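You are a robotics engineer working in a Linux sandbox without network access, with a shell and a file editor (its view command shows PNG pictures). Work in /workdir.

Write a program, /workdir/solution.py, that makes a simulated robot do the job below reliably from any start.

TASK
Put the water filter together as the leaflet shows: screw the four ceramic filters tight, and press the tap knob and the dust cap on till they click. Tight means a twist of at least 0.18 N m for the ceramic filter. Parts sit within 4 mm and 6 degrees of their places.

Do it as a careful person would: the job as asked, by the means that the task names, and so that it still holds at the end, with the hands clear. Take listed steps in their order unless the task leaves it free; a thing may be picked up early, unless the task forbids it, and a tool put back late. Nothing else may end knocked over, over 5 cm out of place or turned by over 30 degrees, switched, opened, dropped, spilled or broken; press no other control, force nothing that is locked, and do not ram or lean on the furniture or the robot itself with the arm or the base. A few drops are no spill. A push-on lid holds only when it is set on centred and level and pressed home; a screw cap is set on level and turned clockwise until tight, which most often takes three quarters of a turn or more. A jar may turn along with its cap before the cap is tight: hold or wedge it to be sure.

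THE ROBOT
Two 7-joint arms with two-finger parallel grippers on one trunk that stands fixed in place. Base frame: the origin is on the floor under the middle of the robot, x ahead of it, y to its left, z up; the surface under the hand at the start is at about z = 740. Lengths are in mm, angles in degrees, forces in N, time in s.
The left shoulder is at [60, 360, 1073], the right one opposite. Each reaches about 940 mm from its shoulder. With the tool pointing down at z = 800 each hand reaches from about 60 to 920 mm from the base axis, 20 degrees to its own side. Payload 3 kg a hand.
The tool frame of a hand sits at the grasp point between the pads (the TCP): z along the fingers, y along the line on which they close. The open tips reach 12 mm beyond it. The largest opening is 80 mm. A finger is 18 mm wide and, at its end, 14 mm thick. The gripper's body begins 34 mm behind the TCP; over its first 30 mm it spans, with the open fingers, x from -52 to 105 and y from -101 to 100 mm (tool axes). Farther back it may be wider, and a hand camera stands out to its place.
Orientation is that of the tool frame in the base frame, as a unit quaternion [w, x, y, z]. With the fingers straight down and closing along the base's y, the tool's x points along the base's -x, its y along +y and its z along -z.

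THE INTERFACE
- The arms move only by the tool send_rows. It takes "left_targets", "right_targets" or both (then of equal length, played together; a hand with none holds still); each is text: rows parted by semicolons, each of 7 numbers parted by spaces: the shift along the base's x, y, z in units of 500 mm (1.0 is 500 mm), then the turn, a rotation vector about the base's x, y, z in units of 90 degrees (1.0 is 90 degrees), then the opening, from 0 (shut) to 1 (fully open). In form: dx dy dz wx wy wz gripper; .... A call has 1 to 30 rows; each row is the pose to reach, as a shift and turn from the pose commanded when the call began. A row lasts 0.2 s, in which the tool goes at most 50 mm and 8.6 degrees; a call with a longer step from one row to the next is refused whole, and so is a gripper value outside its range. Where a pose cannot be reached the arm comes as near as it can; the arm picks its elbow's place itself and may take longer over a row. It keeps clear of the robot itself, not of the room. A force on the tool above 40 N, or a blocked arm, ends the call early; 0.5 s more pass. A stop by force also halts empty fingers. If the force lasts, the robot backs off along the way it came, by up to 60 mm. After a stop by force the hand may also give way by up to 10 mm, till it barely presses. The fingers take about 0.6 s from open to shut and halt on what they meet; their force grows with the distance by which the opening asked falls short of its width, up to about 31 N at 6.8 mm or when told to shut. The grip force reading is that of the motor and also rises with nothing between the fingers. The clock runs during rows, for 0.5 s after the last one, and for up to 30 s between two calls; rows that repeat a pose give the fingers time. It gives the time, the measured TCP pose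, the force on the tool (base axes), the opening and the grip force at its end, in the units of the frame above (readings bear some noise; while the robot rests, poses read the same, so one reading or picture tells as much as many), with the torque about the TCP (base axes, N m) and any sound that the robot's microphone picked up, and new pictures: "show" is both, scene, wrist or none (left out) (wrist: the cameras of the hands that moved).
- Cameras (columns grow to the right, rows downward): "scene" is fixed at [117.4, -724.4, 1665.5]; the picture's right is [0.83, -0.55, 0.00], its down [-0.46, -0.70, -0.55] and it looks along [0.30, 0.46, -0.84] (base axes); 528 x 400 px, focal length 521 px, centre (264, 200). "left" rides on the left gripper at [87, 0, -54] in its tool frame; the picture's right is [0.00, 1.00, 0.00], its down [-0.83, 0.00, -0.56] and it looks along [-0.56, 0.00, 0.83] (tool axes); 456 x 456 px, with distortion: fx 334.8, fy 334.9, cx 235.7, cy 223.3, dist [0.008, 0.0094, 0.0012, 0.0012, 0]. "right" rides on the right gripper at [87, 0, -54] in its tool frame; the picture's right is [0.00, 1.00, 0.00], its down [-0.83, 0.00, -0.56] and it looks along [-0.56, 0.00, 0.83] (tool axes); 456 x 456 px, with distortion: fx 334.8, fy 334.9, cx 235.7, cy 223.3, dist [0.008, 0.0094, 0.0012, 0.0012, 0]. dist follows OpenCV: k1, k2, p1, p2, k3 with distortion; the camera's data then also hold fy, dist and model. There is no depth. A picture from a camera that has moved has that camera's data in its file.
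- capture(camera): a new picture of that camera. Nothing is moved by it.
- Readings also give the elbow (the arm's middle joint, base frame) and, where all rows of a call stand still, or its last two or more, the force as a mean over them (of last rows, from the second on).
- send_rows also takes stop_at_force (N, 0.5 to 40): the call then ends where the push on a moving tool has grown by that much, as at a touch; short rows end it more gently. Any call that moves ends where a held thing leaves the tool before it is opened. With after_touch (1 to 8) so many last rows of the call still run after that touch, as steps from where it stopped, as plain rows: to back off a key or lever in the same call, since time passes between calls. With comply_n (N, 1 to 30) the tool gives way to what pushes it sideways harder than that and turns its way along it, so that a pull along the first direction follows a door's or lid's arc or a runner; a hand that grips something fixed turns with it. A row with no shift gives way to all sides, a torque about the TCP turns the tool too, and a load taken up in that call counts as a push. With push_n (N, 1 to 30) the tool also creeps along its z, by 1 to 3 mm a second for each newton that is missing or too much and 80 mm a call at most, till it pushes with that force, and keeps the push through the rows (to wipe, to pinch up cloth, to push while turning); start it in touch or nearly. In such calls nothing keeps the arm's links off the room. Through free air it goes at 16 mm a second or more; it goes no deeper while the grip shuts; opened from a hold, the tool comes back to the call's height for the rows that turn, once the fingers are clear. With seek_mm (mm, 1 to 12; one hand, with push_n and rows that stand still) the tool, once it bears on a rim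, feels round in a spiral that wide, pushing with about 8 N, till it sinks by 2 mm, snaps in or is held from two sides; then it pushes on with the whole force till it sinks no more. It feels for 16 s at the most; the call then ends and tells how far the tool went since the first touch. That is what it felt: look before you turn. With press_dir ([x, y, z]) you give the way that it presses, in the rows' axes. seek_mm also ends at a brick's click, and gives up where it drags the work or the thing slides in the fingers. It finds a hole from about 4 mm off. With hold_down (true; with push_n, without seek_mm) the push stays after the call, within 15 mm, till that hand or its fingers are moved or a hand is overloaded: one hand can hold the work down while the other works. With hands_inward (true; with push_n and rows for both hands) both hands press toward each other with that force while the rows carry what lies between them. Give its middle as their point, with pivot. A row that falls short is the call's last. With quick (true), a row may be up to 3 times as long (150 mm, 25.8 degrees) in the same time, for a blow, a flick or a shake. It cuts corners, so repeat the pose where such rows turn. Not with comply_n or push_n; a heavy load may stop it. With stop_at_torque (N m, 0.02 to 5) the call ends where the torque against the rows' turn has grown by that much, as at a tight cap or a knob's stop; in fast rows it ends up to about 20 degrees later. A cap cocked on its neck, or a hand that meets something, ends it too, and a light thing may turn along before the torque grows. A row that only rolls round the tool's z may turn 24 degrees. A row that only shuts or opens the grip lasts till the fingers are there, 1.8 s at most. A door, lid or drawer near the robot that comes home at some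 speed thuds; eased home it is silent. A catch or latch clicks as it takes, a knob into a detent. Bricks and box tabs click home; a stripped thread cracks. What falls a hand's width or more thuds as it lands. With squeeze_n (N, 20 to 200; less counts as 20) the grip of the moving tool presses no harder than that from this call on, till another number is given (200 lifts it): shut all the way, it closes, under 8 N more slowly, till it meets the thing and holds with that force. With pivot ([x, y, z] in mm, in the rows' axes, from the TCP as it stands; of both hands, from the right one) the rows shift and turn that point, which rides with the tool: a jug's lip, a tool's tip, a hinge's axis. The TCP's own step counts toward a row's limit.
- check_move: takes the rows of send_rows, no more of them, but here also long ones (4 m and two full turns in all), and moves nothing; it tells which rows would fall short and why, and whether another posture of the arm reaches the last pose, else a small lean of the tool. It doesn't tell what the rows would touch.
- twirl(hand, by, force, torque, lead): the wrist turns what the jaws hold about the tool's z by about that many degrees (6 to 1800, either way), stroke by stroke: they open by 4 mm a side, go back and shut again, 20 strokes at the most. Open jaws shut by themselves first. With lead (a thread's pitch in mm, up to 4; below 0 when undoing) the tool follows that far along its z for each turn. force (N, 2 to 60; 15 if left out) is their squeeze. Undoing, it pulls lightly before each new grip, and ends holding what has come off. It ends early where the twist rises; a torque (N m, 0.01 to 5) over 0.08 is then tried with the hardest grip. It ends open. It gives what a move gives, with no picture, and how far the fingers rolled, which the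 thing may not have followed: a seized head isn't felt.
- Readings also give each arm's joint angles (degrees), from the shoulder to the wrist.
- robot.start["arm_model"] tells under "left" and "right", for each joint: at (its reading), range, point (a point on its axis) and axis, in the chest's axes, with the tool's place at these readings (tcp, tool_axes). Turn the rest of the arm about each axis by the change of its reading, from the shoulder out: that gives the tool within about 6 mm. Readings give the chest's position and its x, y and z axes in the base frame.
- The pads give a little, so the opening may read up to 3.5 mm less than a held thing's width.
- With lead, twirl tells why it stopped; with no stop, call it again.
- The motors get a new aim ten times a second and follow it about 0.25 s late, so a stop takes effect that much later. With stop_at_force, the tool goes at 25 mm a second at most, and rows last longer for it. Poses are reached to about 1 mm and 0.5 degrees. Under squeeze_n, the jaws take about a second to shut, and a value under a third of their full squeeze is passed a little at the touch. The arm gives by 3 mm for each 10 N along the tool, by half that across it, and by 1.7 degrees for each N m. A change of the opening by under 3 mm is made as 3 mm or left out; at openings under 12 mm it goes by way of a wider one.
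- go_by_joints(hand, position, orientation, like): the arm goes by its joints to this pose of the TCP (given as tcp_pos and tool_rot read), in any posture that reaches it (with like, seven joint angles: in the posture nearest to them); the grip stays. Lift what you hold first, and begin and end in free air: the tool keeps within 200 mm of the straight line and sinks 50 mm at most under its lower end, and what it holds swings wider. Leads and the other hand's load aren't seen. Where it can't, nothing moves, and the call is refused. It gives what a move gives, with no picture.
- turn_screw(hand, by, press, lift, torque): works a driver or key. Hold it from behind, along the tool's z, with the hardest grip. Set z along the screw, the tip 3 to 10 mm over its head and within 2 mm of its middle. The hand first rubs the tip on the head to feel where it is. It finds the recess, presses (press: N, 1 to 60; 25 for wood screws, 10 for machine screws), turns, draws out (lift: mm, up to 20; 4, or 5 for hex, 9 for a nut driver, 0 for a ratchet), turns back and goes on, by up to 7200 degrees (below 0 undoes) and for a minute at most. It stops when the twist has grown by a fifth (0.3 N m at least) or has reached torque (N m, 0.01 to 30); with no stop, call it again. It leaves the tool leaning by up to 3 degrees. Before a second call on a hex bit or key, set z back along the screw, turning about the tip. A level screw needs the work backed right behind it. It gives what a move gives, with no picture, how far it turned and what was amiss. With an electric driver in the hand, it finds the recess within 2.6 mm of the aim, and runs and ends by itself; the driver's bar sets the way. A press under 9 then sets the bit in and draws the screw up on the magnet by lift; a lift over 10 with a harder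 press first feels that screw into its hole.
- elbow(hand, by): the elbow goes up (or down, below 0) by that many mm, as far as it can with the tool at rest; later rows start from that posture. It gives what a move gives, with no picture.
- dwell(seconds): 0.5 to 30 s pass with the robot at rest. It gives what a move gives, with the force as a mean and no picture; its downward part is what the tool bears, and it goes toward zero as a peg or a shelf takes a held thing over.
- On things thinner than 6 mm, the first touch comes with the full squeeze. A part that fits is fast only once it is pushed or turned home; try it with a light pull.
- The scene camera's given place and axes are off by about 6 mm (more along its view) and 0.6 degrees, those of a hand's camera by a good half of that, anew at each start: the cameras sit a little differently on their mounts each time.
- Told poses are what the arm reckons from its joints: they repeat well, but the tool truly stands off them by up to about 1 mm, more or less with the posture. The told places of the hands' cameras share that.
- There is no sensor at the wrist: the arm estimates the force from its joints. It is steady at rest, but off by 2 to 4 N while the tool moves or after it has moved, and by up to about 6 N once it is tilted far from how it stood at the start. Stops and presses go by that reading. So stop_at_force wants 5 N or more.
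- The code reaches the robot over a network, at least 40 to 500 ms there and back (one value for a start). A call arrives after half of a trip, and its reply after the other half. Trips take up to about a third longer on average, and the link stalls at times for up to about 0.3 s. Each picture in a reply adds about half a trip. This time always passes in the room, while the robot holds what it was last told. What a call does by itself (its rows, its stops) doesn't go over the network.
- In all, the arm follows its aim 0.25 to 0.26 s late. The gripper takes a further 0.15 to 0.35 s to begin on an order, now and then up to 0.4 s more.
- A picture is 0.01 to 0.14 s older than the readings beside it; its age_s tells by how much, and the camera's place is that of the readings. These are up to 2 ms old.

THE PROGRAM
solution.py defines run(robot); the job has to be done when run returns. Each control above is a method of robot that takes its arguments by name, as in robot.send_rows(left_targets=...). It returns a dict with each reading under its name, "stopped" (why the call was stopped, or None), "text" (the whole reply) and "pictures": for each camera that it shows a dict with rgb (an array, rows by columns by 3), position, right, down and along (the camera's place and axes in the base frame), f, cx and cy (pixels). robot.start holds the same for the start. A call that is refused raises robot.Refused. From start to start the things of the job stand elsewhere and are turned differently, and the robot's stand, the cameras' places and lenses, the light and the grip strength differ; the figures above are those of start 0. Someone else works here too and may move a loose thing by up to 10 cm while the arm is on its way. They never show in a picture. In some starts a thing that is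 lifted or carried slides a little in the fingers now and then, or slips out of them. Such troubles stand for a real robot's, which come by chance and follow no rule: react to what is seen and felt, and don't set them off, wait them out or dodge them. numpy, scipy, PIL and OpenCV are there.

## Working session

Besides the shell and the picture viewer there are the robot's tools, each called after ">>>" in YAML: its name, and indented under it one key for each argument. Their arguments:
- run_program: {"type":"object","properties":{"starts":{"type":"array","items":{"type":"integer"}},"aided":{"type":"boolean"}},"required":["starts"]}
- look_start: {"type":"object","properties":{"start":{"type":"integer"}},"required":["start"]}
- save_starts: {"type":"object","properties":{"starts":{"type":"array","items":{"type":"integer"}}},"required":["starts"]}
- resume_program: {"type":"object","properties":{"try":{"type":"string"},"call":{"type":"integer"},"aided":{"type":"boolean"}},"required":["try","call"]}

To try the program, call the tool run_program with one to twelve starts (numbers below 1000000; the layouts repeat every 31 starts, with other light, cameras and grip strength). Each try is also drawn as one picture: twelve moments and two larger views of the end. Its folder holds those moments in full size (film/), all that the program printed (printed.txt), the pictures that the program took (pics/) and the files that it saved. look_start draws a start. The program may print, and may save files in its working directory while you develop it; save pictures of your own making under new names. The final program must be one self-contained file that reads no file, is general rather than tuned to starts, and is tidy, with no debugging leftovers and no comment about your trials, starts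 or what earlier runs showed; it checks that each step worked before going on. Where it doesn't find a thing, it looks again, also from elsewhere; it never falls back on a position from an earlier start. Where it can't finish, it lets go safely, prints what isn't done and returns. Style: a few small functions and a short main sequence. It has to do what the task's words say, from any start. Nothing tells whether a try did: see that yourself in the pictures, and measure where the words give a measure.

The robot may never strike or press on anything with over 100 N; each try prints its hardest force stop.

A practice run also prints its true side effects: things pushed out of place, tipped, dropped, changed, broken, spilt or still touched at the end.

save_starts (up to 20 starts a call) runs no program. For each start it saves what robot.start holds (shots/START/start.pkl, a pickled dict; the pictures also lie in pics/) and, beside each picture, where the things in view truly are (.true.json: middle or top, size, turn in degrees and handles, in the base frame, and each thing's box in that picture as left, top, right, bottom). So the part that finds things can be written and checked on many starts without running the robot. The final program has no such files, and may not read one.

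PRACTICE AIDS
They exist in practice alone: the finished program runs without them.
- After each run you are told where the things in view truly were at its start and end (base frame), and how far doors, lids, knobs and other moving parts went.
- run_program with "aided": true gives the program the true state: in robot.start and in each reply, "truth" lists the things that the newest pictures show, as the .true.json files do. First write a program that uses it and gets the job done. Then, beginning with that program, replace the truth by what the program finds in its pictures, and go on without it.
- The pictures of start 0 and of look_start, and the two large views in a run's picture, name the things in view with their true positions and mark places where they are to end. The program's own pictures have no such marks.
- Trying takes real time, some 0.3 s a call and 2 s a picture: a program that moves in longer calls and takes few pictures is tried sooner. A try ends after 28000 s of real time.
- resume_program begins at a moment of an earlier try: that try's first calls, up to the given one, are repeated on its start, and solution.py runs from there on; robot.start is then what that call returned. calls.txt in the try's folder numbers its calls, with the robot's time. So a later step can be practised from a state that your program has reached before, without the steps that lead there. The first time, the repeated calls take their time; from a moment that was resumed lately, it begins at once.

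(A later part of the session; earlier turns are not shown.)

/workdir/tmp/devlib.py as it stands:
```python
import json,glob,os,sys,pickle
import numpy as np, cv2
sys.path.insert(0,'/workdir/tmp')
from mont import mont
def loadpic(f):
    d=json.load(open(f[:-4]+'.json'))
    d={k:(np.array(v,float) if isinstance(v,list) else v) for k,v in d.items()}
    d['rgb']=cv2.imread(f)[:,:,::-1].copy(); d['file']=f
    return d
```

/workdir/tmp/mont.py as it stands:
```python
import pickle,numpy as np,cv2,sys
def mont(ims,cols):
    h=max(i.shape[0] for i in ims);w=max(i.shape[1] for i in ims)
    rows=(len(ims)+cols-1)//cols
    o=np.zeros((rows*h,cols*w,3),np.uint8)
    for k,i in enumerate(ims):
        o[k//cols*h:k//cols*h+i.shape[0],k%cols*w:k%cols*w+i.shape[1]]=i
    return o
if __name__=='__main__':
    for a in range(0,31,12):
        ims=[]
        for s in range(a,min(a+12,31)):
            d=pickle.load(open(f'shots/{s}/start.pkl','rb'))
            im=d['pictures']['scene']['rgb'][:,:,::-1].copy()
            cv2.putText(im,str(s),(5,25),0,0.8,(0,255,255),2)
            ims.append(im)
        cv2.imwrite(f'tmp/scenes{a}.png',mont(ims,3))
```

```bash
cd /workdir; cat src/f_hand.py src/g_survey.py src/h_moves.py
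```

```text
TRUNK = Block(pose([0, 0, 900]), [105, 180, 420])


def crowding(room, least, easy):
    """A cost that is nothing for more room than easy and endless for less than least."""
    return np.where(room < least, np.inf, 6 * (np.maximum(easy - room, 0) / (easy - least)) ** 2)


class Arm:
    """One arm with its hand and camera. While it holds a part, grasp is that part's pose in the tool frame."""

    def __init__(self, robot, side, scene):
        self.robot, self.side, self.scene, self.sign = robot, side, scene, 1 if side == "left" else -1
        self.linkage, self.camera, self.asked = Linkage(robot.start, side), Camera(robot.start["pictures"][side]), 80
        self.berth = pose([330, 560 * self.sign, 1220], turn(Z, 30 * self.sign) @ DOWN)
        self.other = self.held = self.grasp = None
        self.clicked, self.chance = False, np.random.default_rng(0)
        self.note(robot.start)

    def note(self, reply):
        side = self.side
        self.tool = pose(reply[side + "_tcp_pos"], Rotation.from_quat(np.roll(reply[side + "_tool_rot"], -1)).as_matrix())
        self.q, self.opening = np.array(reply[side + "_joint angles"]), reply[side + "_opening"]
        self.push = reply[side + "_contact_force"][2]
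        self.clicked |= bool(re.search("heard:.*(snap|click)", reply["text"]))
        if self.held:
            self.held.T = self.tool @ self.grasp
            if "left the tool" in (reply["stopped"] or ""):
                raise Trouble(f"the {self.held.kind} slipped")
        return reply

    def call(self, control, **arguments):
        try:
            return self.note(getattr(self.robot, control)(**arguments))
        except self.robot.Refused as refusal:
            raise Refusal(f"the {self.side} arm refused: {refusal}") from None

    def rows(self, changes, **options):
        text = ";".join(" ".join(f"{value:.5f}" for value in (*change / np.repeat([500, 90], 3), self.asked / 80)) for change in changes)
        return self.call("send_rows", **{self.side + "_targets": text}, **options)

    def slide(self, goal, step=25, **options):
        """Moves the tool straight to the goal, by at most step in each row."""
        change = difference(self.tool, goal)
        count = min(int(max(np.linalg.norm(change[:3]) / step, np.linalg.norm(change[3:]) / 6)) + 1, 30)
        return self.rows(np.outer(np.arange(1, count + 1) / count, change), **options)

    def grip(self, opening, **options):
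        self.asked = opening
        return self.rows(np.zeros((3, 6)), **options)

    @property
    def gripping(self):
        return self.opening > self.asked + 0.5

    def ease(self):
        """Takes most of a lasting downward push off."""
        if self.push > 8:
            self.rows([np.r_[0.25 * self.push * Z, 0, 0, 0]])

    def roll(self, degrees, step, **options):
        """Turns the tool clockwise as seen from above."""
        return self.rows(np.outer(np.linspace(0, degrees, int(abs(degrees) / step) + 2)[1:], [0, 0, 0, 0, 0, -1]), **options)

    def carrying(self, target, height):
        """The tool's pose with the held part that high above the target."""
        return pose(height * Z) @ target @ inverse(self.grasp)

    def view(self):
        return View(self.robot.capture(camera=self.side)["pictures"][self.side], self.camera, self.tool, self.opening)

    def load(self):
        """Spheres in the tool frame that cover the hand and what it holds."""
        skin = carry(self.grasp, some(150, self.held.shape.skin)[0]) if self.held else np.zeros((0, 3))
        return np.r_[hand_spheres(self.opening), np.insert(skin, 3, 2, axis=1)]

    def bulk(self, q):
        """For each posture, spheres that roughly cover the forearm and the hand."""
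        return np.concatenate([self.linkage.spheres(q), placed(self.linkage.forward(q)[0], np.array([[0, 0, -60, 115]]))], axis=1)

    def own_gaps(self, q):
        """For each posture, about how far the arm keeps from the trunk and from the other arm."""
        own, other = self.bulk(q), self.other.bulk(self.other.q[None])[0]
        apart = np.linalg.norm(own[:, :, None, :3] - other[:, :3], axis=3) - own[:, :, None, 3] - other[:, 3]
        return np.minimum(apart.min((1, 2)), gaps(own[:, :-1], [TRUNK]).min(1))

    def rate(self, goals, starts, costs):
        """Adds to the costs of tool poses that of the best posture in which the arm slides there from the
        starts. Gives these costs and the postures at the starts."""
        totals, chosen = np.full(len(goals), np.inf), np.zeros((len(goals), 7))
        for batch in np.array_split(np.argsort(costs), len(costs) // 80 + 1):
            batch = batch[costs[batch] < totals.min() + 1]
            if not len(batch):
                break
            postures, strain = self.linkage.postures(goals[batch])
            index, variant = np.nonzero(np.isfinite(strain))
            if not len(index):
                continue
            q, strain, index = postures[index, variant], strain[index, variant], batch[index]
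            q_start, reached = self.linkage.solve(starts[index], q)
            room = gaps(self.linkage.spheres(q), self.scene.things() + self.scene.ground + [TRUNK]).min(1)
            total = (costs[index] + np.maximum(strain, self.linkage.strain(q_start)) + np.where(reached, 0, np.inf)
                     + crowding(room, 5, 40) + np.abs(q - self.q).sum(1) / 400 + 2 * self.scene.mishaps * self.chance.random(len(q)))
            for i in np.argsort(-total):
                totals[index[i]], chosen[index[i]] = total[i], q_start[i]
        return totals, chosen

    def route_cost(self, route):
        """Grows with the length of a way through these postures, the more where it runs low or near things."""
        q = np.concatenate([np.linspace(a, b, int(np.abs(b - a).max() / 2) + 2) for a, b in zip(route, route[1:])])
        balls = np.concatenate([placed(self.linkage.forward(q)[0], self.load()), self.linkage.spheres(q)], axis=1)
        room = gaps(balls, self.scene.things() + self.scene.ground).min(1)
        if room.min() < min(8, room[0] - 1, room[-1] - 1):
            return np.inf
        room = np.minimum(room, self.own_gaps(q) + 10)
        steps = np.diff(balls[:, :, :3], axis=0)
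        low = np.maximum(MAT + 130 - balls[1:, :, 2].min(1), 0) / 20
        return (np.linalg.norm(steps, axis=2).max(1) * (1 + (np.maximum(50 - room[1:], 0) / 12) ** 2)
                + np.linalg.norm(steps[:, :, :2], axis=2).max(1) * low).sum() + 60 * len(route)

    def routes(self, q, scatter):
        """Ways to the posture q: straight, or raised at the start, the middle and the end, scattered by so many degrees."""
        ends = np.repeat([self.q, (self.q + q) / 2, q], 4, axis=0)
        raised = self.linkage.forward(ends)[0]
        raised[:, 2, 3] += np.tile([40, 110, 200, 320], 3)
        starts, middles, finishes = self.linkage.solve(raised, ends + scatter * self.chance.normal(size=ends.shape))[0].reshape(3, 4, 7)
        routes = [[self.q, *a, *b, q] for a in ([], *starts[:, None]) for b in ([], *finishes[:, None])]
        return routes + [[self.q, a, middle, b, q] for a, b in zip(starts, finishes) for middle in middles[1:]]

    def travel(self, goal, q):
        """Takes the tool to the goal, in about that posture, over whatever is in the way."""
        for attempt in range(6):
            routes = self.routes(q, 6 * attempt)
            costs = [self.route_cost(route) * (1 + attempt * self.chance.random()) for route in routes]
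            if np.isfinite(min(costs)):
                with contextlib.suppress(Refusal):
                    return self.follow(routes[np.argmin(costs)], goal)
        raise Trouble(f"the {self.side} arm finds no free way")

    def follow(self, route, goal):
        stops = np.concatenate([np.linspace(a, b, int(np.abs(b - a).max() / 60) + 2)[1:] for a, b in zip(route, route[1:])])
        for tool, posture in zip([*self.linkage.forward(stops)[0][:-1], goal], stops):
            reply = self.call("go_by_joints", hand=self.side, position=tool[:3, 3].tolist(), like=posture.tolist(),
                              orientation=np.roll(Rotation.from_matrix(tool[:3, :3]).as_quat(), 1).tolist())
            if reply["stopped"]:
                raise Trouble(f"the {self.side} arm was stopped: {reply['stopped']}")

    def go_near(self, goals, costs):
        """Travels to the cheapest of the tool poses that is in free air."""
        room = gaps(placed(goals, self.load()), self.scene.things() + self.scene.ground + [TRUNK]).min(1)
        costs, postures = self.rate(goals, goals, costs + crowding(room, 15, 50))
        if not np.isfinite(costs.min()):
            raise Trouble(f"the {self.side} arm cannot get there")
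        self.travel(goals[costs.argmin()], postures[costs.argmin()])

    def look_at(self, point, distance, azimuth=0, elevation=70):
        """A view of the point from about that distance, looking along about that direction."""
        changes = np.array(list(itertools.product((0, 40, 100), (0, -15, 15, -35, 35, -60, 60), (0, -10, 10, -20, -30))))
        goals = []
        for far, aside, down in changes + (distance, azimuth, elevation):
            looking, hand = turn(Z, aside) @ turn(Y, down) @ X, turn(Z, aside) @ turn(Y, down - 56) @ DOWN
            goals.append(pose(point - far * looking - hand @ [87, 0, -54], hand))
        self.go_near(np.array(goals), np.abs(changes) @ [0.04, 0.08, 0.15])
        return self.view()

    @property
    def parked(self):
        return np.linalg.norm(self.tool[:3, 3] - self.berth[:3, 3]) < 20

    def park(self):
        """Goes out of the other arm's way."""
        if not self.parked:
            self.go_near(self.berth[None], np.zeros(1))

# ---------------------------------------------------------------- finding things

ASIDE = (0, 25, -25, 45, -45, 10, -10, 35)  # each new attempt at a step looks from another direction


def look_round(arm, aims):
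    """The views that the arm gets of the aims, each (point, distance, azimuth, elevation)."""
    arm.other.park()
    views = []
    for aim in aims:
        try:
            views.append(arm.look_at(*aim))
        except Trouble as trouble:
            print("One view is left out:", trouble)
    return views


def sweep(arms):
    """Views of the whole mat and its surroundings."""
    middle, aside, views = arms[0].scene.mat.T[:3, 3], ASIDE[arms[0].scene.mishaps], []
    for arm in arms:
        views += look_round(arm, [(middle + (x, y * arm.sign, 0), 400, azimuth * arm.sign + aside, elevation) for x, y, azimuth, elevation in
                                  ((0, 460, 0, 80), (110, 400, 10, 55), (-20, 270, 0, 85), (110, 220, -15, 55), (0, 50, 0, 80))])
    return views


def calibrate_cameras(arms, tank, aside):
    """Calibrates both cameras on the tank. Gives the views taken for that."""
    close = []
    for arm in arms:
        taken = look_round(arm, [(tank.middle + 20 * Z, 250, azimuth - 35 * arm.sign + aside, elevation)
                                 for azimuth, elevation in ((-80, 66), (0, 50), (80, 66), (0, 85))])
        if len(taken) < 3 or calibrate(tank, taken) < 0.5:
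            raise Trouble(f"the {arm.side} camera could not be calibrated on the tank")
        log("calibration", arm.side, agreement(tank, taken)[0], difference(pose(), arm.camera.mount).round(2))
        close += taken
    return close


def survey(arms):
    """Finds the mat, the leaflet, the tank and the loose parts."""
    scene, aside = arms[0].scene, ASIDE[arms[0].scene.mishaps]
    views = [view for arm in arms for view in look_round(arm, [([540, 260 * arm.sign, MAT], 540, aside, 75)])]
    scene.mat = find_mat(views)
    views += sweep(arms[::-1])
    scene.fixtures = find_leaflet(views, scene.mat)
    scene.find_tank(views)
    views += calibrate_cameras(arms, scene.stack[0], aside)
    scene.mat = find_mat(views)
    scene.fixtures = find_leaflet(views, scene.mat) or scene.fixtures
    scene.update(views)

# ---------------------------------------------------------------- planning a pick and a put

# The height on a part's axis at which the fingers take it, and its width there.
FROM_TOP = {"black": (73, 18), "beige": (73, 18), "plate": (31, 13.8), "washer": (13.5, 29.8), "filter": (75, 25.6),
            "clear": (86, 3.1), "lid": (24.8, 54), "cup": (27, 54), "plug": (36.5, 33), "cap": (14.5, 54)}
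FROM_SIDE = {"knob": (28, 25.6), "filter": (38, 37.4), "black": (38, 39.8), "beige": (38, 39.8), "plug": (22, 33)}
Plan = collections.namedtuple("Plan", "cost arm part way grip width opening look q")
Put = collections.namedtuple("Put", "cost target hover q final")

# A seat lies at an offset from an earlier part. A part hovers over it so high, and is clear of it down to the entry height.
Seat = collections.namedtuple("Seat", "kind base offset hover entry")
SEATS = [Seat("knob", "tank", (*TAP, 64), 45, 26),
         *[Seat(kind, "tank", (*SOCKETS[kind], 50), 110, 26) for kind in ("beige", "black")],
         Seat("plate", "tank", (0, 0, 133), 45, 14),
         *[Seat("washer", "plate", (*stud, 11), 55, 27) for stud in STUDS],
         *[Seat("filter", "plate", (*stud, 19), 90, 20) for stud in STUDS],
         Seat("clear", "plate", (0, 0, 11), 110, 18),
         Seat("lid", "clear", (0, 0, 91), 45, 14),
         Seat("cup", "lid", (0, 0, 13), 45, 20),
         Seat("plug", "cup", (0, 0, 4), 50, 29),
         Seat("cap", "cup", (0, 0, 27), 45, 20)]


def backed(T, distance):
    return T @ pose([0, 0, -distance])


def spun(T, step):
    """T turned about its own z in steps of so many degrees."""
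    return np.array([T @ pose(rotation=turn(Z, yaw)) for yaw in range(0, 360, step)])


def grips(part):
    """Ways to hold the part, each as (the tool's pose in the part's frame, the width between the fingers, a cost)."""
    if part.kind in FROM_TOP and part.axis[2] > 0.6:
        height, width = FROM_TOP[part.kind]
        sides, slants = (-73.3, 73.3) if part.kind == "clear" else (0,), (0,) if part.kind == "filter" else (0, -12, 12, -24, 24, -36, 36)
        return [(backed(pose([0, y, height - 9], turn(Y, slant) @ DOWN), 9 + back), width, back + abs(slant) / 8)
                for y in sides for slant in slants for back in (0, 2)]
    if part.kind in FROM_SIDE and part.axis[2] > -0.6:
        height, width = FROM_SIDE[part.kind]
        return [(backed(pose([0, 0, height], turn(Y, slant) @ DOWN), back), width, back / 4)
                for slant in (-72, -64, -56, -48, -40, -32, 32, 40, 48, 56, 64, 72, 90) for back in (0, 4, 7)]
    return []


def hand_costs(scene, goals, opening, part=None, way=(0, 15, 40, 70)):
    """How crowded the open hand is at these tool poses and on its way there along its fingers."""
    balls = np.concatenate([placed(backed(goals, distance), hand_spheres(opening)) for distance in way], axis=1)
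    finger = np.tile(np.arange(balls.shape[1] // len(way)) < 2 * len(FINGER), len(way))
    sure = gaps(balls, scene.ground + scene.stack + [part] * bool(part))
    unsure = gaps(balls, [thing for thing in scene.loose + scene.fixtures if thing is not part] + [TRUNK])
    return (crowding(sure[:, finger].min(1), -1, 2.5) / 2 + crowding(unsure[:, finger].min(1), 0.5, 10)
            + crowding(np.minimum(sure, unsure)[:, ~finger].min(1), 3, 20))


def pick_plans(arm, part):
    """For each way to hold the part, the best plan for this arm to take it; the cheapest first."""
    plans, best = [], {}
    rolls = range(0, 360, 15) if part.axis[2] > 0.6 else (0, 180, -12, 12, 168, 192, -24, 24, 156, 204)
    turns = np.array([pose(rotation=turn(Z, heading(part.T[2, :2]) + roll)) for roll in rolls])
    for way, (grip, width, cost) in enumerate(grips(part)):
        goals, openings = part.T @ turns @ grip, np.minimum(width + np.array([22, 14, 8]), 80)
        costs = np.array([hand_costs(arm.scene, goals, opening, part) + extra for opening, extra in zip(openings, (0, 0.5, 2.5))])
        costs += cost + 12 * goals[:, 2, 1] ** 2
        plans += [Plan(total + extra, arm, part, way, tool, width, opening, look, None) for look, extra in ((90, 0), (45, 3))
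                  for total, tool, opening in zip(costs.min(0), turns @ grip, openings[costs.argmin(0)]) if np.isfinite(total)]
    if plans:
        costs, postures = arm.rate(np.array([part.T @ plan.grip for plan in plans]), np.array([backed(part.T @ plan.grip, plan.look) for plan in plans]),
                                   np.array([plan.cost for plan in plans]))
        for i in np.argsort(costs)[:np.isfinite(costs).sum()]:
            best.setdefault(plans[i].way, plans[i]._replace(cost=costs[i], q=postures[i]))
    return list(best.values())


def base_of(scene, seat):
    return next(part for part in scene.stack if part.kind == seat.base)


def place_of(scene, seat):
    return base_of(scene, seat).T @ pose(seat.offset)


def free_spots(arm, part):
    """Points on the mat with room for the part around them, each with a cost."""
    scene, places, spots = arm.scene, np.insert(grid(20).reshape(-1, 2), 2, MAT, axis=1), []
    room = gaps(np.insert(places + 5 * Z, 3, part.shape.radius, axis=1), scene.things(part))
    inside = (scene.mat.half[:2] - np.abs(carry(inverse(scene.mat.T), places)[:, :2])).min(1) > part.shape.radius + 25
    costs = np.where(inside, crowding(room, 15, 90) + np.linalg.norm(places[:, :2] - (520, 230 * arm.sign), axis=1) / 150, np.inf)
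    while len(spots) < 5 and np.isfinite(costs.min()):
        spots.append((places[costs.argmin()], costs.min()))
        costs[np.linalg.norm(places - spots[-1][0], axis=1) < 70] = np.inf
    return spots


def destinations(arm, part, grip, seat):
    """Groups of poses that a part held like this could be given: the seat, standing on the mat, or lying on it.
    Each group is (poses, their costs, the height to hover at, whether this is the seat)."""
    if seat and (part.kind != "filter" or angle(grip[:3, 2], -Z) < 8):
        yield spun(place_of(arm.scene, seat), 90 if part.kind == "plate" else 15), 0, seat.hover, True
    spots, lying = free_spots(arm, part), turn(Y, 90) @ turn(Z, -heading(grip[:3, 2]))
    for rotation, detour, possible in ((np.eye(3), 8 * (part.axis[2] > 0.6), part.kind != "knob"), (lying, 14, part.kind in FROM_SIDE)):
        if possible and spots:
            poses = [resting(part.kind, turn(Z, yaw) @ rotation, place) for place, _ in spots for yaw in range(0, 360, 30)]
            yield np.array(poses), np.repeat([cost + detour for _, cost in spots], 12), 50, False


def put_plan(arm, part, grip, width, seat, limit=np.inf):
    """The best place for a part that is held like this, if there is one that costs less than the limit."""
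    best = Put(limit, None, None, None, False)
    for targets, costs, hover, final in destinations(arm, part, grip, seat):
        if np.min(costs) + 1 < best.cost:
            goals, scene = targets @ grip, arm.scene
            costs = costs + np.maximum(hand_costs(scene, goals, width + 9), hand_costs(scene, pose(hover / 2 * Z) @ goals, width, way=(0,)))
            costs, postures = arm.rate(goals, pose(hover * Z) @ goals, np.where(costs < best.cost, costs, np.inf))
            if costs.min() < best.cost:
                best = Put(costs.min(), targets[costs.argmin()], hover, postures[costs.argmin()], final)
    return best if best.hover else None


def choose(arms, parts, seat):
    """The plan to pick one of the parts that brings it nearer to the seat at the least cost."""
    least, best = np.inf, None
    for part, arm in sorted(itertools.product(parts, arms), key=lambda pair: -pair[1].sign * pair[0].middle[1] - 2000 * (pair[0].axis[2] > 0.6)):
        for plan in pick_plans(arm, part):
            if plan.cost + 2 < least and (put := put_plan(arm, part, plan.grip, plan.width, seat, least - plan.cost)):
                least, best = plan.cost + put.cost, plan
        if least < 8 and not arm.scene.mishaps:
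            break
    if not best:
        raise Trouble(f"no {seat.kind} can be reached" if parts else f"no {seat.kind} was found")
    log("plan", best.part.kind, best.part.middle.round(), least, best.cost, best.arm.side, angle(best.grip[:3, 2], -Z), best.q.round())
    return best
```

```bash
cd /workdir; cat src/i_steps.py; cat tmp/dev_head2.py tmp/dev_main.py
```

```text
# ---------------------------------------------------------------- the steps

WIDE = ("plate", "lid")  # these hide their seat from the hand that holds them
PROUD = {"knob": 3, "cap": 5, "filter": 6}  # how far these stand out till they are pressed or screwed home
FEELERS = [np.zeros(3)] * 2 + [radius * turn(Z, yaw) @ X for radius, step in ((1.5, 60), (3, 40)) for yaw in range(0, 360, step)]


def check_grasp(arm, view):
    """Measures how the held part sits between the fingers."""
    part = arm.held
    score = refine(part, [view], arm.scene.things(), arm.tool, part.T, [1.5, 0.5, 0.5, 0.3, 0.3, 0.3], [4, 0.7, 5, 2, 12, 1])
    log("grasp", part.kind, score, difference(arm.grasp, inverse(arm.tool) @ part.T).round(1), "opening", arm.opening)
    if score < 0.25 or not arm.gripping:
        raise Trouble(f"the {part.kind} is not in the hand as it should be")
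    arm.grasp = inverse(arm.tool) @ part.T


def locate(arm, base, views):
    """Measures where the stack stands, by one of its parts."""
    seen = Part(base.kind, base.T)
    score = refine(seen, views, arm.scene.things(base) + [arm.held] * bool(arm.held), base.T, base.T, [2, 2, 0.01, 0.01, 0.01, 1.5], None, 0)
    log("base", base.kind, score, difference(base.T, seen.T).round(1))
    if score < 0.25:
        raise Trouble(f"the {base.kind} is not where it was")
    arm.scene.move_stack(base, seen.T)


def two_views(arm):
    """A view from here and one from farther back."""
    near = arm.view()
    arm.slide(backed(arm.tool, 45))
    return [near, arm.view()]


def preview(plan, seat):
    """Locates the seat with the empty hand, from where it is going to hover."""
    arm = plan.arm
    put = put_plan(arm, plan.part, plan.grip, plan.width, seat)
    if put and put.final:
        arm.grip(80)
        arm.travel(pose(put.hover * Z) @ put.target @ plan.grip, put.q)
        locate(arm, base_of(arm.scene, seat), two_views(arm))


def pick(plan):
    """Takes the part, looking at it again on the way, and lifts it."""
    arm, part, views = plan.arm, plan.part, []
    arm.grip(plan.opening)
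    arm.travel(backed(part.T @ plan.grip, plan.look), plan.q)
    for distance, step in ((30, 25), (0, 4)):
        views.append(arm.view())
        before = part.T
        score = arm.scene.settle(part, views)
        log("look", part.kind, score, grade(part, views[-1:], arm.scene.things(part)), difference(before, part.T).round(1))
        if score < 0.35 or grade(part, views[-1:], arm.scene.things(part)) < 0.2:
            raise Trouble(f"the {part.kind} is not where it was")
        goal = backed(part.T @ plan.grip, distance)
        arm.slide(goal, step, stop_at_force=10)
        if np.linalg.norm(difference(arm.tool, goal)[:3]) > 3:
            raise Trouble(f"the hand did not get to the {part.kind}")
    arm.grip(plan.width - 3 if part.kind in ("washer", "plug") else 0)
    log("gripped", arm.opening, plan.width)
    arm.scene.loose.remove(part)
    arm.held, arm.grasp = part, inverse(plan.grip)
    arm.slide(moved(arm.tool, 45 * Z), 10)
    check_grasp(arm, arm.view())


def release(arm):
    """Opens the fingers a little and draws them back."""
    arm.held = None
    arm.ease()
    arm.grip(min(arm.opening + 10, 80))
    arm.slide(backed(arm.tool, 45), 10, stop_at_force=20)


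def set_down(arm, put):
    """Sets the held part on the mat."""
    part = arm.held
    arm.travel(arm.carrying(put.target, put.hover), put.q)
    with contextlib.suppress(Trouble):
        check_grasp(arm, arm.view())
    arm.slide(arm.carrying(put.target, -2), 4, stop_at_force=8)
    log("down", difference(put.target, part.T).round(1))
    release(arm)
    part.T = put.target
    arm.scene.loose.append(part)


def lower(arm, target, proud):
    """Lowers the held part into its seat, feeling round for the way in where it meets a rim."""
    for shift in FEELERS:
        aim = pose(shift) @ target
        arm.slide(arm.carrying(aim, arm.held.T[2, 3] - aim[2, 3]))
        arm.slide(arm.carrying(aim, -1.5), 2, stop_at_force=10)
        log("down", difference(target, arm.held.T).round(1), arm.push)
        if arm.held.T[2, 3] - target[2, 3] < proud + 2.5:
            return
        arm.slide(moved(arm.tool, 4 * Z))
    raise Trouble(f"the {arm.held.kind} does not go into its seat")


def press(arm):
    """Presses the held part down till it clicks."""
    for depth, force in ((9, 26), (13, 32), (16, 36)):
        if not arm.clicked:
            arm.slide(moved(arm.tool, -depth * Z), 1.5, stop_at_force=force)
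            arm.ease()
    return arm.clicked


def screw(arm):
    """Screws the held filter tight, stroke by stroke. The push keeps the plate and the tank from turning along."""
    part, arm.held, snug, turned = arm.held, None, False, 0
    for stroke in range(16):
        if stroke:
            arm.ease()
            arm.grip(36)
            arm.roll(-np.clip(arm.q[6] + 150, 1, 260), 22)
            arm.grip(0)
        start, (sweep, step, twist) = arm.q[6], (28, 1.5, 0.35) if snug else (np.clip(90 - arm.q[6], 10, 240), 9, 0.22)
        arm.rows(np.zeros((5, 6)), push_n=28)
        stopped = arm.roll(sweep, step, push_n=28, stop_at_torque=twist)["stopped"]
        turned += arm.q[6] - start
        log("stroke", turned, arm.tool[:3, 3].round(1), arm.opening, arm.q.round())
        if snug and stopped:
            arm.rows(np.zeros((5, 6)), push_n=30)
            arm.roll(6, 1.5, push_n=30)
            return turned > 500
        snug = bool(stopped)
    return False


def inspect(arm, part, seat, place):
    """Checks by sight that the part has come to rest in its seat."""
    score = refine(part, two_views(arm), arm.scene.things(), pose(part.middle), place, [1.5, 1.5, 0.3, 0.1, 0.1, 2], [3, 3, 6, 8, 8, 3])
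    log("inspect", part.kind, score, difference(place, part.T).round(1))
    if score < 0.25 or np.linalg.norm(part.T[:3, 3] - place[:3, 3]) > 4 or angle(part.axis, Z) > 5:
        arm.scene.loose.append(part)
        raise Trouble(f"the {part.kind} does not sit in its seat")


def insert(arm, seat, put):
    """Brings the held part into its seat and makes it fast there."""
    scene, part, base = arm.scene, arm.held, base_of(arm.scene, seat)
    relative = inverse(base.T) @ put.target
    arm.travel(arm.carrying(put.target, put.hover), put.q)
    for _ in range(2):
        view = arm.view()
        check_grasp(arm, view)
        if part.kind not in WIDE:
            locate(arm, base, [view])
        arm.slide(arm.carrying(base.T @ relative, seat.entry), 10, stop_at_force=10)
    arm.clicked = False
    lower(arm, base.T @ relative, PROUD.get(part.kind, 0))
    if part.kind in PROUD and not (screw if part.kind == "filter" else press)(arm):
        scene.flaws.append(f"the {part.kind} is not fast")
    release(arm)
    if part.kind not in PROUD:
        inspect(arm, part, seat, base.T @ relative)
    part.T = base.T @ relative
    scene.stack.append(part)


def mount(arms, seat):
    """Fills the seat, by way of a spot on the mat if the part has to be stood up or gripped anew."""
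    scene = arms[0].scene
    for _ in range(4):
        plan = choose(arms, [part for part in scene.loose if part.kind == seat.kind], seat)
        arm = plan.arm
        arm.other.park()
        if seat.kind in WIDE:
            preview(plan, seat)
        pick(plan)
        put = put_plan(arm, arm.held, inverse(arm.grasp), arm.opening, seat)
        if not put:
            raise Trouble(f"there is no place for the {seat.kind} as it is held")
        log("put", put.cost, put.final, put.target[:3, 3].round(), put.q.round())
        if put.final:
            return insert(arm, seat, put)
        set_down(arm, put)
    raise Trouble(f"no grip brings the {seat.kind} to its seat")


# ---------------------------------------------------------------- getting over trouble

def let_go(arm):
    """Sets down what the hand still holds, or else draws it back."""
    part, arm.held = arm.held, None
    arm.grip(arm.asked)
    if not (part and arm.gripping):
        return release(arm)
    arm.held = part
    arm.slide(moved(arm.tool, 45 * Z), 10, stop_at_force=20)
    put = put_plan(arm, part, inverse(arm.grasp), arm.opening, None)
    if not put:
        raise Trouble(f"the {part.kind} cannot be set down")
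    set_down(arm, put)


def recover(arms, seat):
    """Empties the hands and looks again: first round the place of the trouble, then all over the table."""
    scene, hunches = arms[0].scene, [Part(seat.kind, place_of(arms[0].scene, seat))]
    for arm in [arm for arm in arms if not arm.parked]:
        spot = scene.floor(arm.tool[None, :2, 3])[0]
        let_go(arm)
        looker = max(arms, key=lambda arm: arm.sign * spot[1])
        aims = [(spot, 330, ASIDE[scene.mishaps] + azimuth, elevation) for azimuth, elevation in ((-60, 62), (0, 82), (60, 62))]
        scene.update(look_round(looker, aims), hunches)
    if scene.mishaps > 2 or all(part.kind != seat.kind for part in scene.loose):
        scene.update(sweep(arms), hunches)


def persist(arms, step, *arguments):
    """Tries a step several times."""
    scene = arms[0].scene
    for scene.mishaps in range(len(ASIDE)):
        try:
            if scene.mishaps and arguments:
                recover(arms, *arguments)
            return step(arms, *arguments)
        except Trouble as trouble:
            print("Trouble:", trouble)
            log("TROUBLE", trouble)
    raise Trouble("too much trouble with one step")


def run(robot):
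    scene = Scene()
    arms = Arm(robot, "right", scene), Arm(robot, "left", scene)
    arms[0].other, arms[1].other = arms[1], arms[0]
    try:
        persist(arms, survey)
        for seat in SEATS:
            persist(arms, mount, seat)
    except Trouble as trouble:
        scene.flaws.append(f"{trouble}; not mounted: " + ", ".join(seat.kind for seat in SEATS[max(len(scene.stack) - 1, 0):]))
    for arm in sorted(arms, key=lambda arm: arm.parked):
        try:
            if arm.held or not arm.parked:
                let_go(arm)
            arm.park()
        except Trouble as trouble:
            scene.flaws.append(str(trouble))
    print("Not done: " + "; ".join(scene.flaws) if scene.flaws else "The water filter is put together.")


import pickle,time,os,hashlib,glob
LOG=open('log.txt','w');T00=time.process_time()
def log(*a):
    print('%4d'%(time.process_time()-T00),*[round(float(x),2) if isinstance(x,(float,np.floating)) else x for x in a],file=LOG,flush=True)
np.set_printoptions(suppress=True,linewidth=170)
SHOTS=[];TRUTH=[];CALLS=[0];ARMS=[]
def snapshot(robot):
    s=ARMS[0].scene
    return dict(mat=(s.mat.T,s.mat.half),leaf=[(b.T,b.half) for b in s.fixtures],stack=[(p.kind,p.T) for p in s.stack],loose=[(p.kind,p.T) for p in s.loose],
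        arms={a.side:dict(mount=a.camera.mount,gains=a.camera.gains,asked=a.asked,held=a.held and (a.held.kind,a.held.T),grasp=a.grasp) for a in ARMS},
        start={k:v for k,v in robot.start.items() if k in('arm_model','chest position','chest axes')},calls=CALLS[0])
def restore(d,arms):
    s=arms[0].scene;s.mat=Block(*d['mat']);s.fixtures=[Block(*b) for b in d['leaf']];s.stack=[Part(*p) for p in d['stack']];s.loose=[Part(*p) for p in d['loose']]
    for a in arms:
        e=d['arms'][a.side];a.camera.mount,a.camera.gains,a.asked,a.grasp=e['mount'],e['gains'],e['asked'],e['grasp'];a.held=e['held'] and Part(*e['held'])
def checkpoint(robot,name):
    pickle.dump(snapshot(robot),open('state_%d.pkl'%CALLS[0],'wb'));log('==',name,'call',CALLS[0])
def hook(robot):
    def view(self):
        c=robot.capture(camera=self.side);p=c['pictures'][self.side];CALLS[0]+=1
        if 'truth' in c: TRUTH[:]=c['truth']
        pickle.dump(dict(side=self.side,pic=p,tool=self.tool,q=self.q,opening=self.opening,gains=self.camera.gains,mount=self.camera.mount,truth=c.get('truth'),snap=snapshot(robot),
             held=self.held and (self.held.kind,self.held.T),parts=[(t.kind,t.T) for t in (self.scene.stack+self.scene.loose if self.scene else [])]),open('v%03d.pkl'%len(SHOTS),'wb'))
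        SHOTS.append(0);LOG.write('v%d'%(len(SHOTS)-1))
        return View(p,self.camera,self.tool,self.opening)
    Arm.view=view
    old=Arm.call
    def call(self,control,**a):
        try: r=old(self,control,**a)
        except Trouble as e:
            log('  REFUSED',control,self.q.round().tolist(),'->',np.round(a.get('like',0)).tolist(),np.round(a.get('position',0)).tolist(),e);raise
        CALLS[0]+=1
        snd=[l for l in r['text'].split('\n') if l.startswith('heard')]
        if r['stopped'] or snd or control not in('send_rows','go_by_joints'): log('  call',CALLS[0],control,{k:v for k,v in a.items() if 'targets' not in k and k not in('position','like','orientation')},'|',(r['stopped'] or '')[:95],snd,r[self.side+'_contact_force'],self.tool[:3,3].round(1))
        self.last=r
        return r
    Arm.call=call

# dev wrappers
_survey,_mount,_run=survey,mount,run
def survey(arms):
    robot=arms[0].robot;scene=arms[0].scene;ARMS[:]=arms
    key='/workdir/tmp/cache2_'+hashlib.md5(np.round(robot.start['pictures']['right']['position']+robot.start['pictures']['left']['position'],1).tobytes()).hexdigest()[:8]+'.pkl'
    if RESUME: restore(RESUME[0],arms);SEATS[:]=SEATS[len(scene.stack)-1:]
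    elif USE_CACHE and os.path.exists(key): restore(pickle.load(open(key,'rb')),arms)
    else:
        _survey(arms);pickle.dump(snapshot(robot),open(key,'wb'))
    log([(p.kind,*p.middle.round().astype(int).tolist()) for p in scene.stack+scene.loose])
    log('leaflet',[carry(b.T,box_corners((-b.half[0],b.half[0]),(-140,),(100,))).round().tolist() for b in scene.fixtures])
def mount(arms,seat):
    checkpoint(arms[0].robot,seat[:3]);_mount(arms,seat)
    if TRUTH and seat.kind in('filter','clear','lid','cup','plug','cap'):
        two_views([a for a in arms if not a.parked][0])
        log('truth',[(t['name'][-9:],*np.round(t['centre']).astype(int).tolist(),int(t['yaw']),t['tilt']) for t in TRUTH if (t['centre'][2]>810 and 'washer' not in t['name'])])
RESUME=[];USE_CACHE=True
def run(robot):
    if robot.start['time_s']>0:
        d=pickle.load(open(open('/workdir/tmp/resume.txt').read().strip(),'rb'));d=d.get('snap',d);CALLS[0]=d['calls'];RESUME.append(d)
        robot.start={**robot.start,**d['start'],'pictures':pickle.load(open('/workdir/shots/0/start.pkl','rb'))['pictures']}
    hook(robot);_run(robot);log('end',CALLS[0])
```

```bash
cd /workdir; sed -n 1,75p runs/016_start34/log.txt | cut -c1-200; cat tmp/sv.py tmp/vlib.py
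```

```text
   0 [('tank', 589, 21, 818), ('plate', 644, 197, 769), ('lid', 418, 303, 762), ('clear', 661, 423, 798), ('filter', 613, -302, 765), ('filter', 514, -265, 765), ('filter', 454, -247, 765), ('filter',
   0 leaflet [[[738.0, -71.0, 741.0], [736.0, -481.0, 741.0]]]
   0 == ('knob', 'tank', (98, 0, 64)) call 0
   3 plan knob [ 653. -167.  762.] 9.29 5.89 left 64.0 [ 54.  52.  -7.  77. -27.  46.  88.]
v0   5 look knob 0.73 0.38 [ 0.5  1.  -0.1 -0.   0.5  2.4]
v1   5 look knob 0.69 0.44 [-0.9 -0.3  0.2  0.2 -0.5 -0. ]
   5 gripped 24.9 25.6
v2   5 grasp knob 0.27 [ 1.3  0.1  0.1 -0.   0.  -0. ] opening 24.9
   5 put 3.85 True [491.  20. 812.] [ 44.  23.  11. 127. -83.  69. -33.]
v3   7 grasp knob 0.49 [-1.3 -0.7  3.2  0.7  2.7  0.1] opening 24.9
   7 base tank 0.69 [ 1.3  0.5  0.  -0.  -0.   0. ]
v4   8 grasp knob 0.56 [-0.6  0.1 -0.4 -0.   0.  -0. ] opening 24.9
   8 base tank 0.63 [-0.3 -0.1  0.   0.   0.  -0.7]
   8   call 22 send_rows {'stop_at_force': 10} | stopped in row 14 (left hand): the force on the tool changed by as much as was asked; the comma [] [-1.4, 2.9, 2.3] [486.3  17.4 846.7]
   8 down [ 0.4 -0.8  1.7 -0.  -0.4 -0.2] 2.3
   8   call 25 send_rows {'stop_at_force': 32} | stopped in row 9 (left hand): the force on the tool passed its limit at 42 N (the readings are  [] [-3.3, 1.6, 2.0] [486.4  16.5 846.6]
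   8   call 26 send_rows {'stop_at_force': 36} | stopped in row 11 (left hand): the force on the tool passed its limit at 44 N (the readings are [] [-3.5, 2.1, 3.7] [486.6  16.2 846.4]
   8 == ('beige', 'tank', (0, 32, 50)) call 28
   9 plan beige [ 415. -475.  780.] 4.08 2.53 right 12.0 [ -5.  -3. -13. 149.  -1.  46.   0.]
v5  11 look beige 0.65 0.65 [ 0.2  0.   0.   0.  -0.  -0. ]
v6  11 look beige 0.67 0.65 [-0.1 -0.   0.  -0.  -0.  -0.1]
  11 gripped 17.5 18
v7  12 grasp beige 0.74 [-0.1  1.6  2.9 -0.8 -1.5 -0. ] opening 17.5
  12 put 1.12 True [590. -11. 798.] [34. 29. -1. 89.  1. 76.  5.]
v8  13 grasp beige 0.74 [ 0.  -0.9  0.1  0.2 -0.1  0. ] opening 17.5
  13 base tank 0.68 [ 0.6 -0.9 -0.  -0.  -0.   0.6]
v9  14 grasp beige 0.71 [-0.5  0.5 -0.3 -0.   0.1  0. ] opening 17.5
  14 base tank 0.51 [ 0.1  0.6  0.  -0.  -0.   0. ]
  14 down [-0.5  0.   0.1 -0.1  0.   0.2] 3.0
v10v11  15 inspect beige 0.67 [-1.1 -0.9  0.  -0.  -0.  -0. ]
  15 == ('black', 'tank', (0, -32, 50)) call 55
  16 plan black [417.  43. 789.] 1.98 1.04 left 0.0 [ 26.   3.  15. 141.  -1.  35. -11.]
v12  17 look black 0.69 0.68 [-1.3 -1.1  0.  -0.  -0.   0. ]
v13  18 look black 0.59 0.49 [ 0.1  0.2  0.  -0.   0.   0. ]
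  18 gripped 17.3 18
v14  18 grasp black 0.66 [ 1.5  0.3 -2.4 -0.6  0.5  0. ] opening 17.3
  18 put 1.16 True [591.  53. 798.] [ 22.  17.   8. 111.  -2.  52.  -7.]
v15  19 grasp black 0.52 [ 2.  -0.2  1.4  0.9  3.   0. ] opening 17.3
  19 base tank 0.59 [-1.5 -0.1 -0.   0.  -0.   0.4]
v16  20 grasp black 0.58 [-2.1  0.1 -2.7 -0.5 -2.7  0. ] opening 17.3
  20 base tank 0.34 [-0.1  0.   0.   0.   0.  -0.1]
  20   call 75 send_rows {'stop_at_force': 10} | stopped in row 13 (left hand): the force on the tool changed by as much as was asked; the comma [] [-0.9, -0.1, -0.5] [589.5  51.9 876.1]
  20 down [ 0.2 -0.5  9.  -0.  -0.1 -0.1] -0.5
  20   call 78 send_rows {'stop_at_force': 10} | stopped in row 6 (left hand): the force on the tool changed by as much as was asked; the comman [] [-0.6, 1.8, -1.4] [589.6  51.8 876. ]
  20 down [ 0.2 -0.4  8.9  0.1 -0.   0.3] -1.4
  20   call 81 send_rows {'stop_at_force': 10} | stopped in row 7 (left hand): the force on the tool changed by as much as was asked; the comman [] [0.3, 1.2, -0.4] [591.1  51.8 876.1]
  20 down [ 1.8 -0.7  9.  -0.1 -0.  -0.2] -0.4
  20   call 84 send_rows {'stop_at_force': 10} | stopped in row 7 (left hand): the force on the tool changed by as much as was asked; the comman [] [0.5, 0.0, -0.1] [590.1  53.4 875.9]
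  20 down [ 0.8  1.2  8.8  0.1 -0.1  0.3] -0.1
  20   call 87 send_rows {'stop_at_force': 10} | stopped in row 7 (left hand): the force on the tool changed by as much as was asked; the comman [] [1.1, -0.5, 1.5] [589.   53.1 876. ]
  20 down [-0.3  0.9  8.9  0.1 -0.1 -0.2] 1.5
  20   call 90 send_rows {'stop_at_force': 10} | stopped in row 8 (left hand): the force on the tool changed by as much as was asked; the comman [] [0.6, -0.9, -0.3] [589.3  51.8 876. ]
  20 down [ 0.1 -0.7  8.9 -0.1 -0.1  0.3] -0.3
  20   call 93 send_rows {'stop_at_force': 10} | stopped in row 6 (left hand): the force on the tool changed by as much as was asked; the comman [] [0.3, 2.0, -1.1] [589.  51. 876.]
  20 down [-0.3 -1.4  8.9 -0.  -0.1 -0.1] -1.1
  20   call 96 send_rows {'stop_at_force': 10} | stopped in row 6 (left hand): the force on the tool changed by as much as was asked; the comman [] [-0.2, 1.3, 1.2] [590.6  50.8 876.1]
  20 down [ 0.9 -1.9  9.  -0.3  0.3 -0.1] 1.2
  20   call 99 send_rows {'stop_at_force': 10} | stopped in row 6 (left hand): the force on the tool changed by as much as was asked; the comman [] [-1.6, -0.3, 1.0] [591.9  52.3 876. ]
  20 down [ 2.3 -0.1  8.9 -0.   0.2 -0.1] 1.0
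  20   call 102 send_rows {'stop_at_force': 10} | stopped in row 7 (left hand): the force on the tool changed by as much as was asked; the comman [] [-3.1, -1.1, -0.1] [591.9  53.3 876.2]
  20 down [ 2.3  0.9  9.1 -0.   0.2 -0.2] -0.1
  20   call 105 send_rows {'stop_at_force': 10} | stopped in row 7 (left hand): the force on the tool changed by as much as was asked; the comman [] [1.0, -4.2, -1.7] [590.7  54.9 876.3]
  20 down [ 1.4  2.2  9.2 -0.3 -0.1 -0.2] -1.7
  20   call 108 send_rows {'stop_at_force': 10} | stopped in row 7 (left hand): the force on the tool changed by as much as was asked; the comman [] [0.6, 0.0, -0.6] [588.9  54.3 876.4]
  20 down [-0.2  2.5  9.3  0.4 -0.2 -0.1] -0.6
  20   call 111 send_rows {'stop_at_force': 10} | stopped in row 6 (left hand): the force on the tool changed by as much as was asked; the comman [] [-0.7, 0.1, -0.7] [587.6  53.5 876.4]
  20 down [-1.7  1.3  9.3  0.1 -0.1  0. ] -0.7
  20   call 114 send_rows {'stop_at_force': 10} | stopped in row 6 (left hand): the force on the tool changed by as much as was asked; the comman [] [0.6, 3.5, -0.7] [587.9  52.2 876.5]
  20 down [-1.1 -0.4  9.4 -0.2 -0.4  0.3] -0.7
  20   call 117 send_rows {'stop_at_force': 10} | stopped in row 6 (left hand): the force on the tool changed by as much as was asked; the comman [] [-1.3, 2.5, -1.8] [588.7  50.  876.2]
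  20 down [-0.6 -2.4  9.1 -0.  -0.1  0.4] -1.8
  20   call 120 send_rows {'stop_at_force': 10} | stopped in row 6 (left hand): the force on the tool changed by as much as was asked; the comman [] [-0.4, 0.1, 1.6] [590.2  48.8 876.3]
  20 down [ 0.7 -4.2  9.2 -0.5  0.1 -0.1] 1.6
  20   call 123 send_rows {'stop_at_force': 10} | stopped in row 6 (left hand): the force on the tool changed by as much as was asked; the comman [] [-1.3, 1.3, 1.9] [591.8  50.3 876.4]
  20 down [ 2.6 -2.1  9.3 -0.  -0.2 -0.1] 1.9
from vlib import *
showviews(sys.argv[1],[int(x) for x in sys.argv[2].split(',')],int(sys.argv[3]) if len(sys.argv)>3 else 380,int(sys.argv[4]) if len(sys.argv)>4 else 4,len(sys.argv)<6)
import sys;sys.path.insert(0,'/workdir/tmp')
from devlib import *
for _f in sorted(glob.glob('/workdir/src/[a-z]_*.py')): exec(compile(open(_f).read(),_f,'exec'))
NAMES={'steel filter tank':'tank','black cartridge':'black','beige cartridge':'beige','blue filter plate':'plate','red rubber washer':'washer','white filler cup':'cup','yellow felt plug':'plug','red tap knob':'knob','ceramic filter':'filter','black dust cap':'cap','clear upper tank':'clear','blue filter lid':'lid'}
NOM=pose([87,0,-53],np.array([[0,1,0],[-.827,0,-.562],[-.562,0,.827]]).T)
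def truthpart(t):
    k=NAMES[t['name']];R=turn(Z,t['yaw'])@turn(X,t['tilt'] if t['tilt']>60 else 0);c=np.array(t['centre'])
    if k=='tank': R=turn(Z,t['yaw']-90);c=c-17.5*R@X
    p=Part(k,pose(c-R@Z*SHAPES[k].height/2,R));p.tilt=t['tilt'];return p
def truthparts(T):
    P=[]
    for t in T[::-1]:
        p=truthpart(t)
        if not any(q.kind==p.kind and np.linalg.norm(q.middle-p.middle)<10 for q in P): P.append(p)
    return P
def loadsurvey(f):
    S=pickle.load(open(f,'rb'));cams={h:Camera(dict(rgb=cv2.imread(f[:-10]+f'pics/000_{h}.png')[:,:,::-1])) for h in('left','right')};V=[]
    for i,s in enumerate(S['shots']):
        v=View(s['pic'],cams[s['side']],s['tool'] if 'tool' in s else camera_pose(s['pic'])@inverse(NOM),s.get('opening',80));v.side=s['side'];v.tag=s.get('tag','survey' if i<12 else 'tank');V.append(v)
    return V,truthparts(S['truth']),cams
SURVEYS=sorted(glob.glob('/workdir/runs/*/survey.pkl'))
def draw(v,parts,others=(),crop=None,size=300,col=(255,0,255),zoom=1.4):
    im=np.clip(v.image[:,:,::-1],0,255).astype(np.uint8);pts=[v.project(v.edges(p,[o for o in (*parts,*others) if o is not p],2)[0]) for p in parts]
    lo=np.zeros(2);s=size/456
    if crop is not None:
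        u=v.project(carry(crop.T,crop.shape.skin));sz=(u.max(0)-u.min(0)).max()*zoom;lo=(u.max(0)+u.min(0))/2-sz/2;s=size/sz
    im=cv2.warpAffine(im,np.array([[s,0,-s*lo[0]],[0,s,-s*lo[1]]]),(size,size),flags=cv2.INTER_CUBIC)
    for u in (np.concatenate(pts) if pts else []): cv2.circle(im,tuple(((u-lo)*s*16).astype(int)),9,col,-1,cv2.LINE_AA,4)
    return im[::-1,::-1].copy()
from mont import mont
def loadview(run,i):
    d=pickle.load(open(glob.glob(f'/workdir/runs/{run}*')[0]+'/v%03d.pkl'%i,'rb'));c=Camera(d['pic']);c.gains=d['gains'];c.mount=d['mount']
    v=View(d['pic'],c,d['tool'],d['opening']);v.d=d;v.tool=d['tool'];v.held=d['held'] and Part(*d['held']);v.parts=[Part(*p) for p in d['parts']];return v
def showviews(run,idx,size=380,cols=4,overlay=True,out='/workdir/tmp/a.png'):
    ims=[]
    for i in idx:
        v=loadview(run,i);ps=([v.held] if v.held else [])+[p for p in v.parts if np.linalg.norm(p.middle-v.eye)<320]
        im=draw(v,ps if overlay else [],size=size);cv2.putText(im,str(i),(size//2-15,16),0,.6,(0,255,255),2);ims.append(im)
    cv2.imwrite(out,mont(ims,cols))
```

```bash
cd /workdir; export OMP_NUM_THREADS=1 OPENBLAS_NUM_THREADS=1; python3 tmp/sv.py runs/016_start34 2,3,4,61,62,70 456 3; ls runs/016_start34 | grep -v pkl
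```

```text
calls.txt
film
film.png
log.txt
pics
printed.txt
solution.pyTraceback (most recent call last):
  File "/workdir/tmp/sv.py", line 2, in <module>
    showviews(sys.argv[1],[int(x) for x in sys.argv[2].split(',')],int(sys.argv[3]) if len(sys.argv)>3 else 380,int(sys.argv[4]) if len(sys.argv)>4 else 4,len(sys.argv)<6)
    ~~~~~~~~~^^^^^^^^^^^^^^^^^^^^^^^^^^^^^^^^^^^^^^^^^^^^^^^^^^^^^^^^^^^^^^^^^^^^^^^^^^^^^^^^^^^^^^^^^^^^^^^^^^^^^^^^^^^^^^^^^^^^^^^^^^^^^^^^^^^^^^^^^^^^^^^^^^^^^^^^^^^^^^
  File "/workdir/tmp/vlib.py", line 37, in showviews
    v=loadview(run,i);ps=([v.held] if v.held else [])+[p for p in v.parts if np.linalg.norm(p.middle-v.eye)<320]
  File "/workdir/tmp/vlib.py", line 32, in loadview
    d=pickle.load(open(glob.glob(f'/workdir/runs/{run}*')[0]+'/v%03d.pkl'%i,'rb'));c=Camera(d['pic']);c.gains=d['gains'];c.mount=d['mount']
                       ~~~~~~~~~~~~~~~~~~~~~~~~~~~~~~~~~~^^^
IndexError: list index out of range
```

```bash
cd /workdir; export OMP_NUM_THREADS=1 OPENBLAS_NUM_THREADS=1; python3 tmp/sv.py 016 2,3,4,61,62,70 456 3
```

```text
(no output)
```

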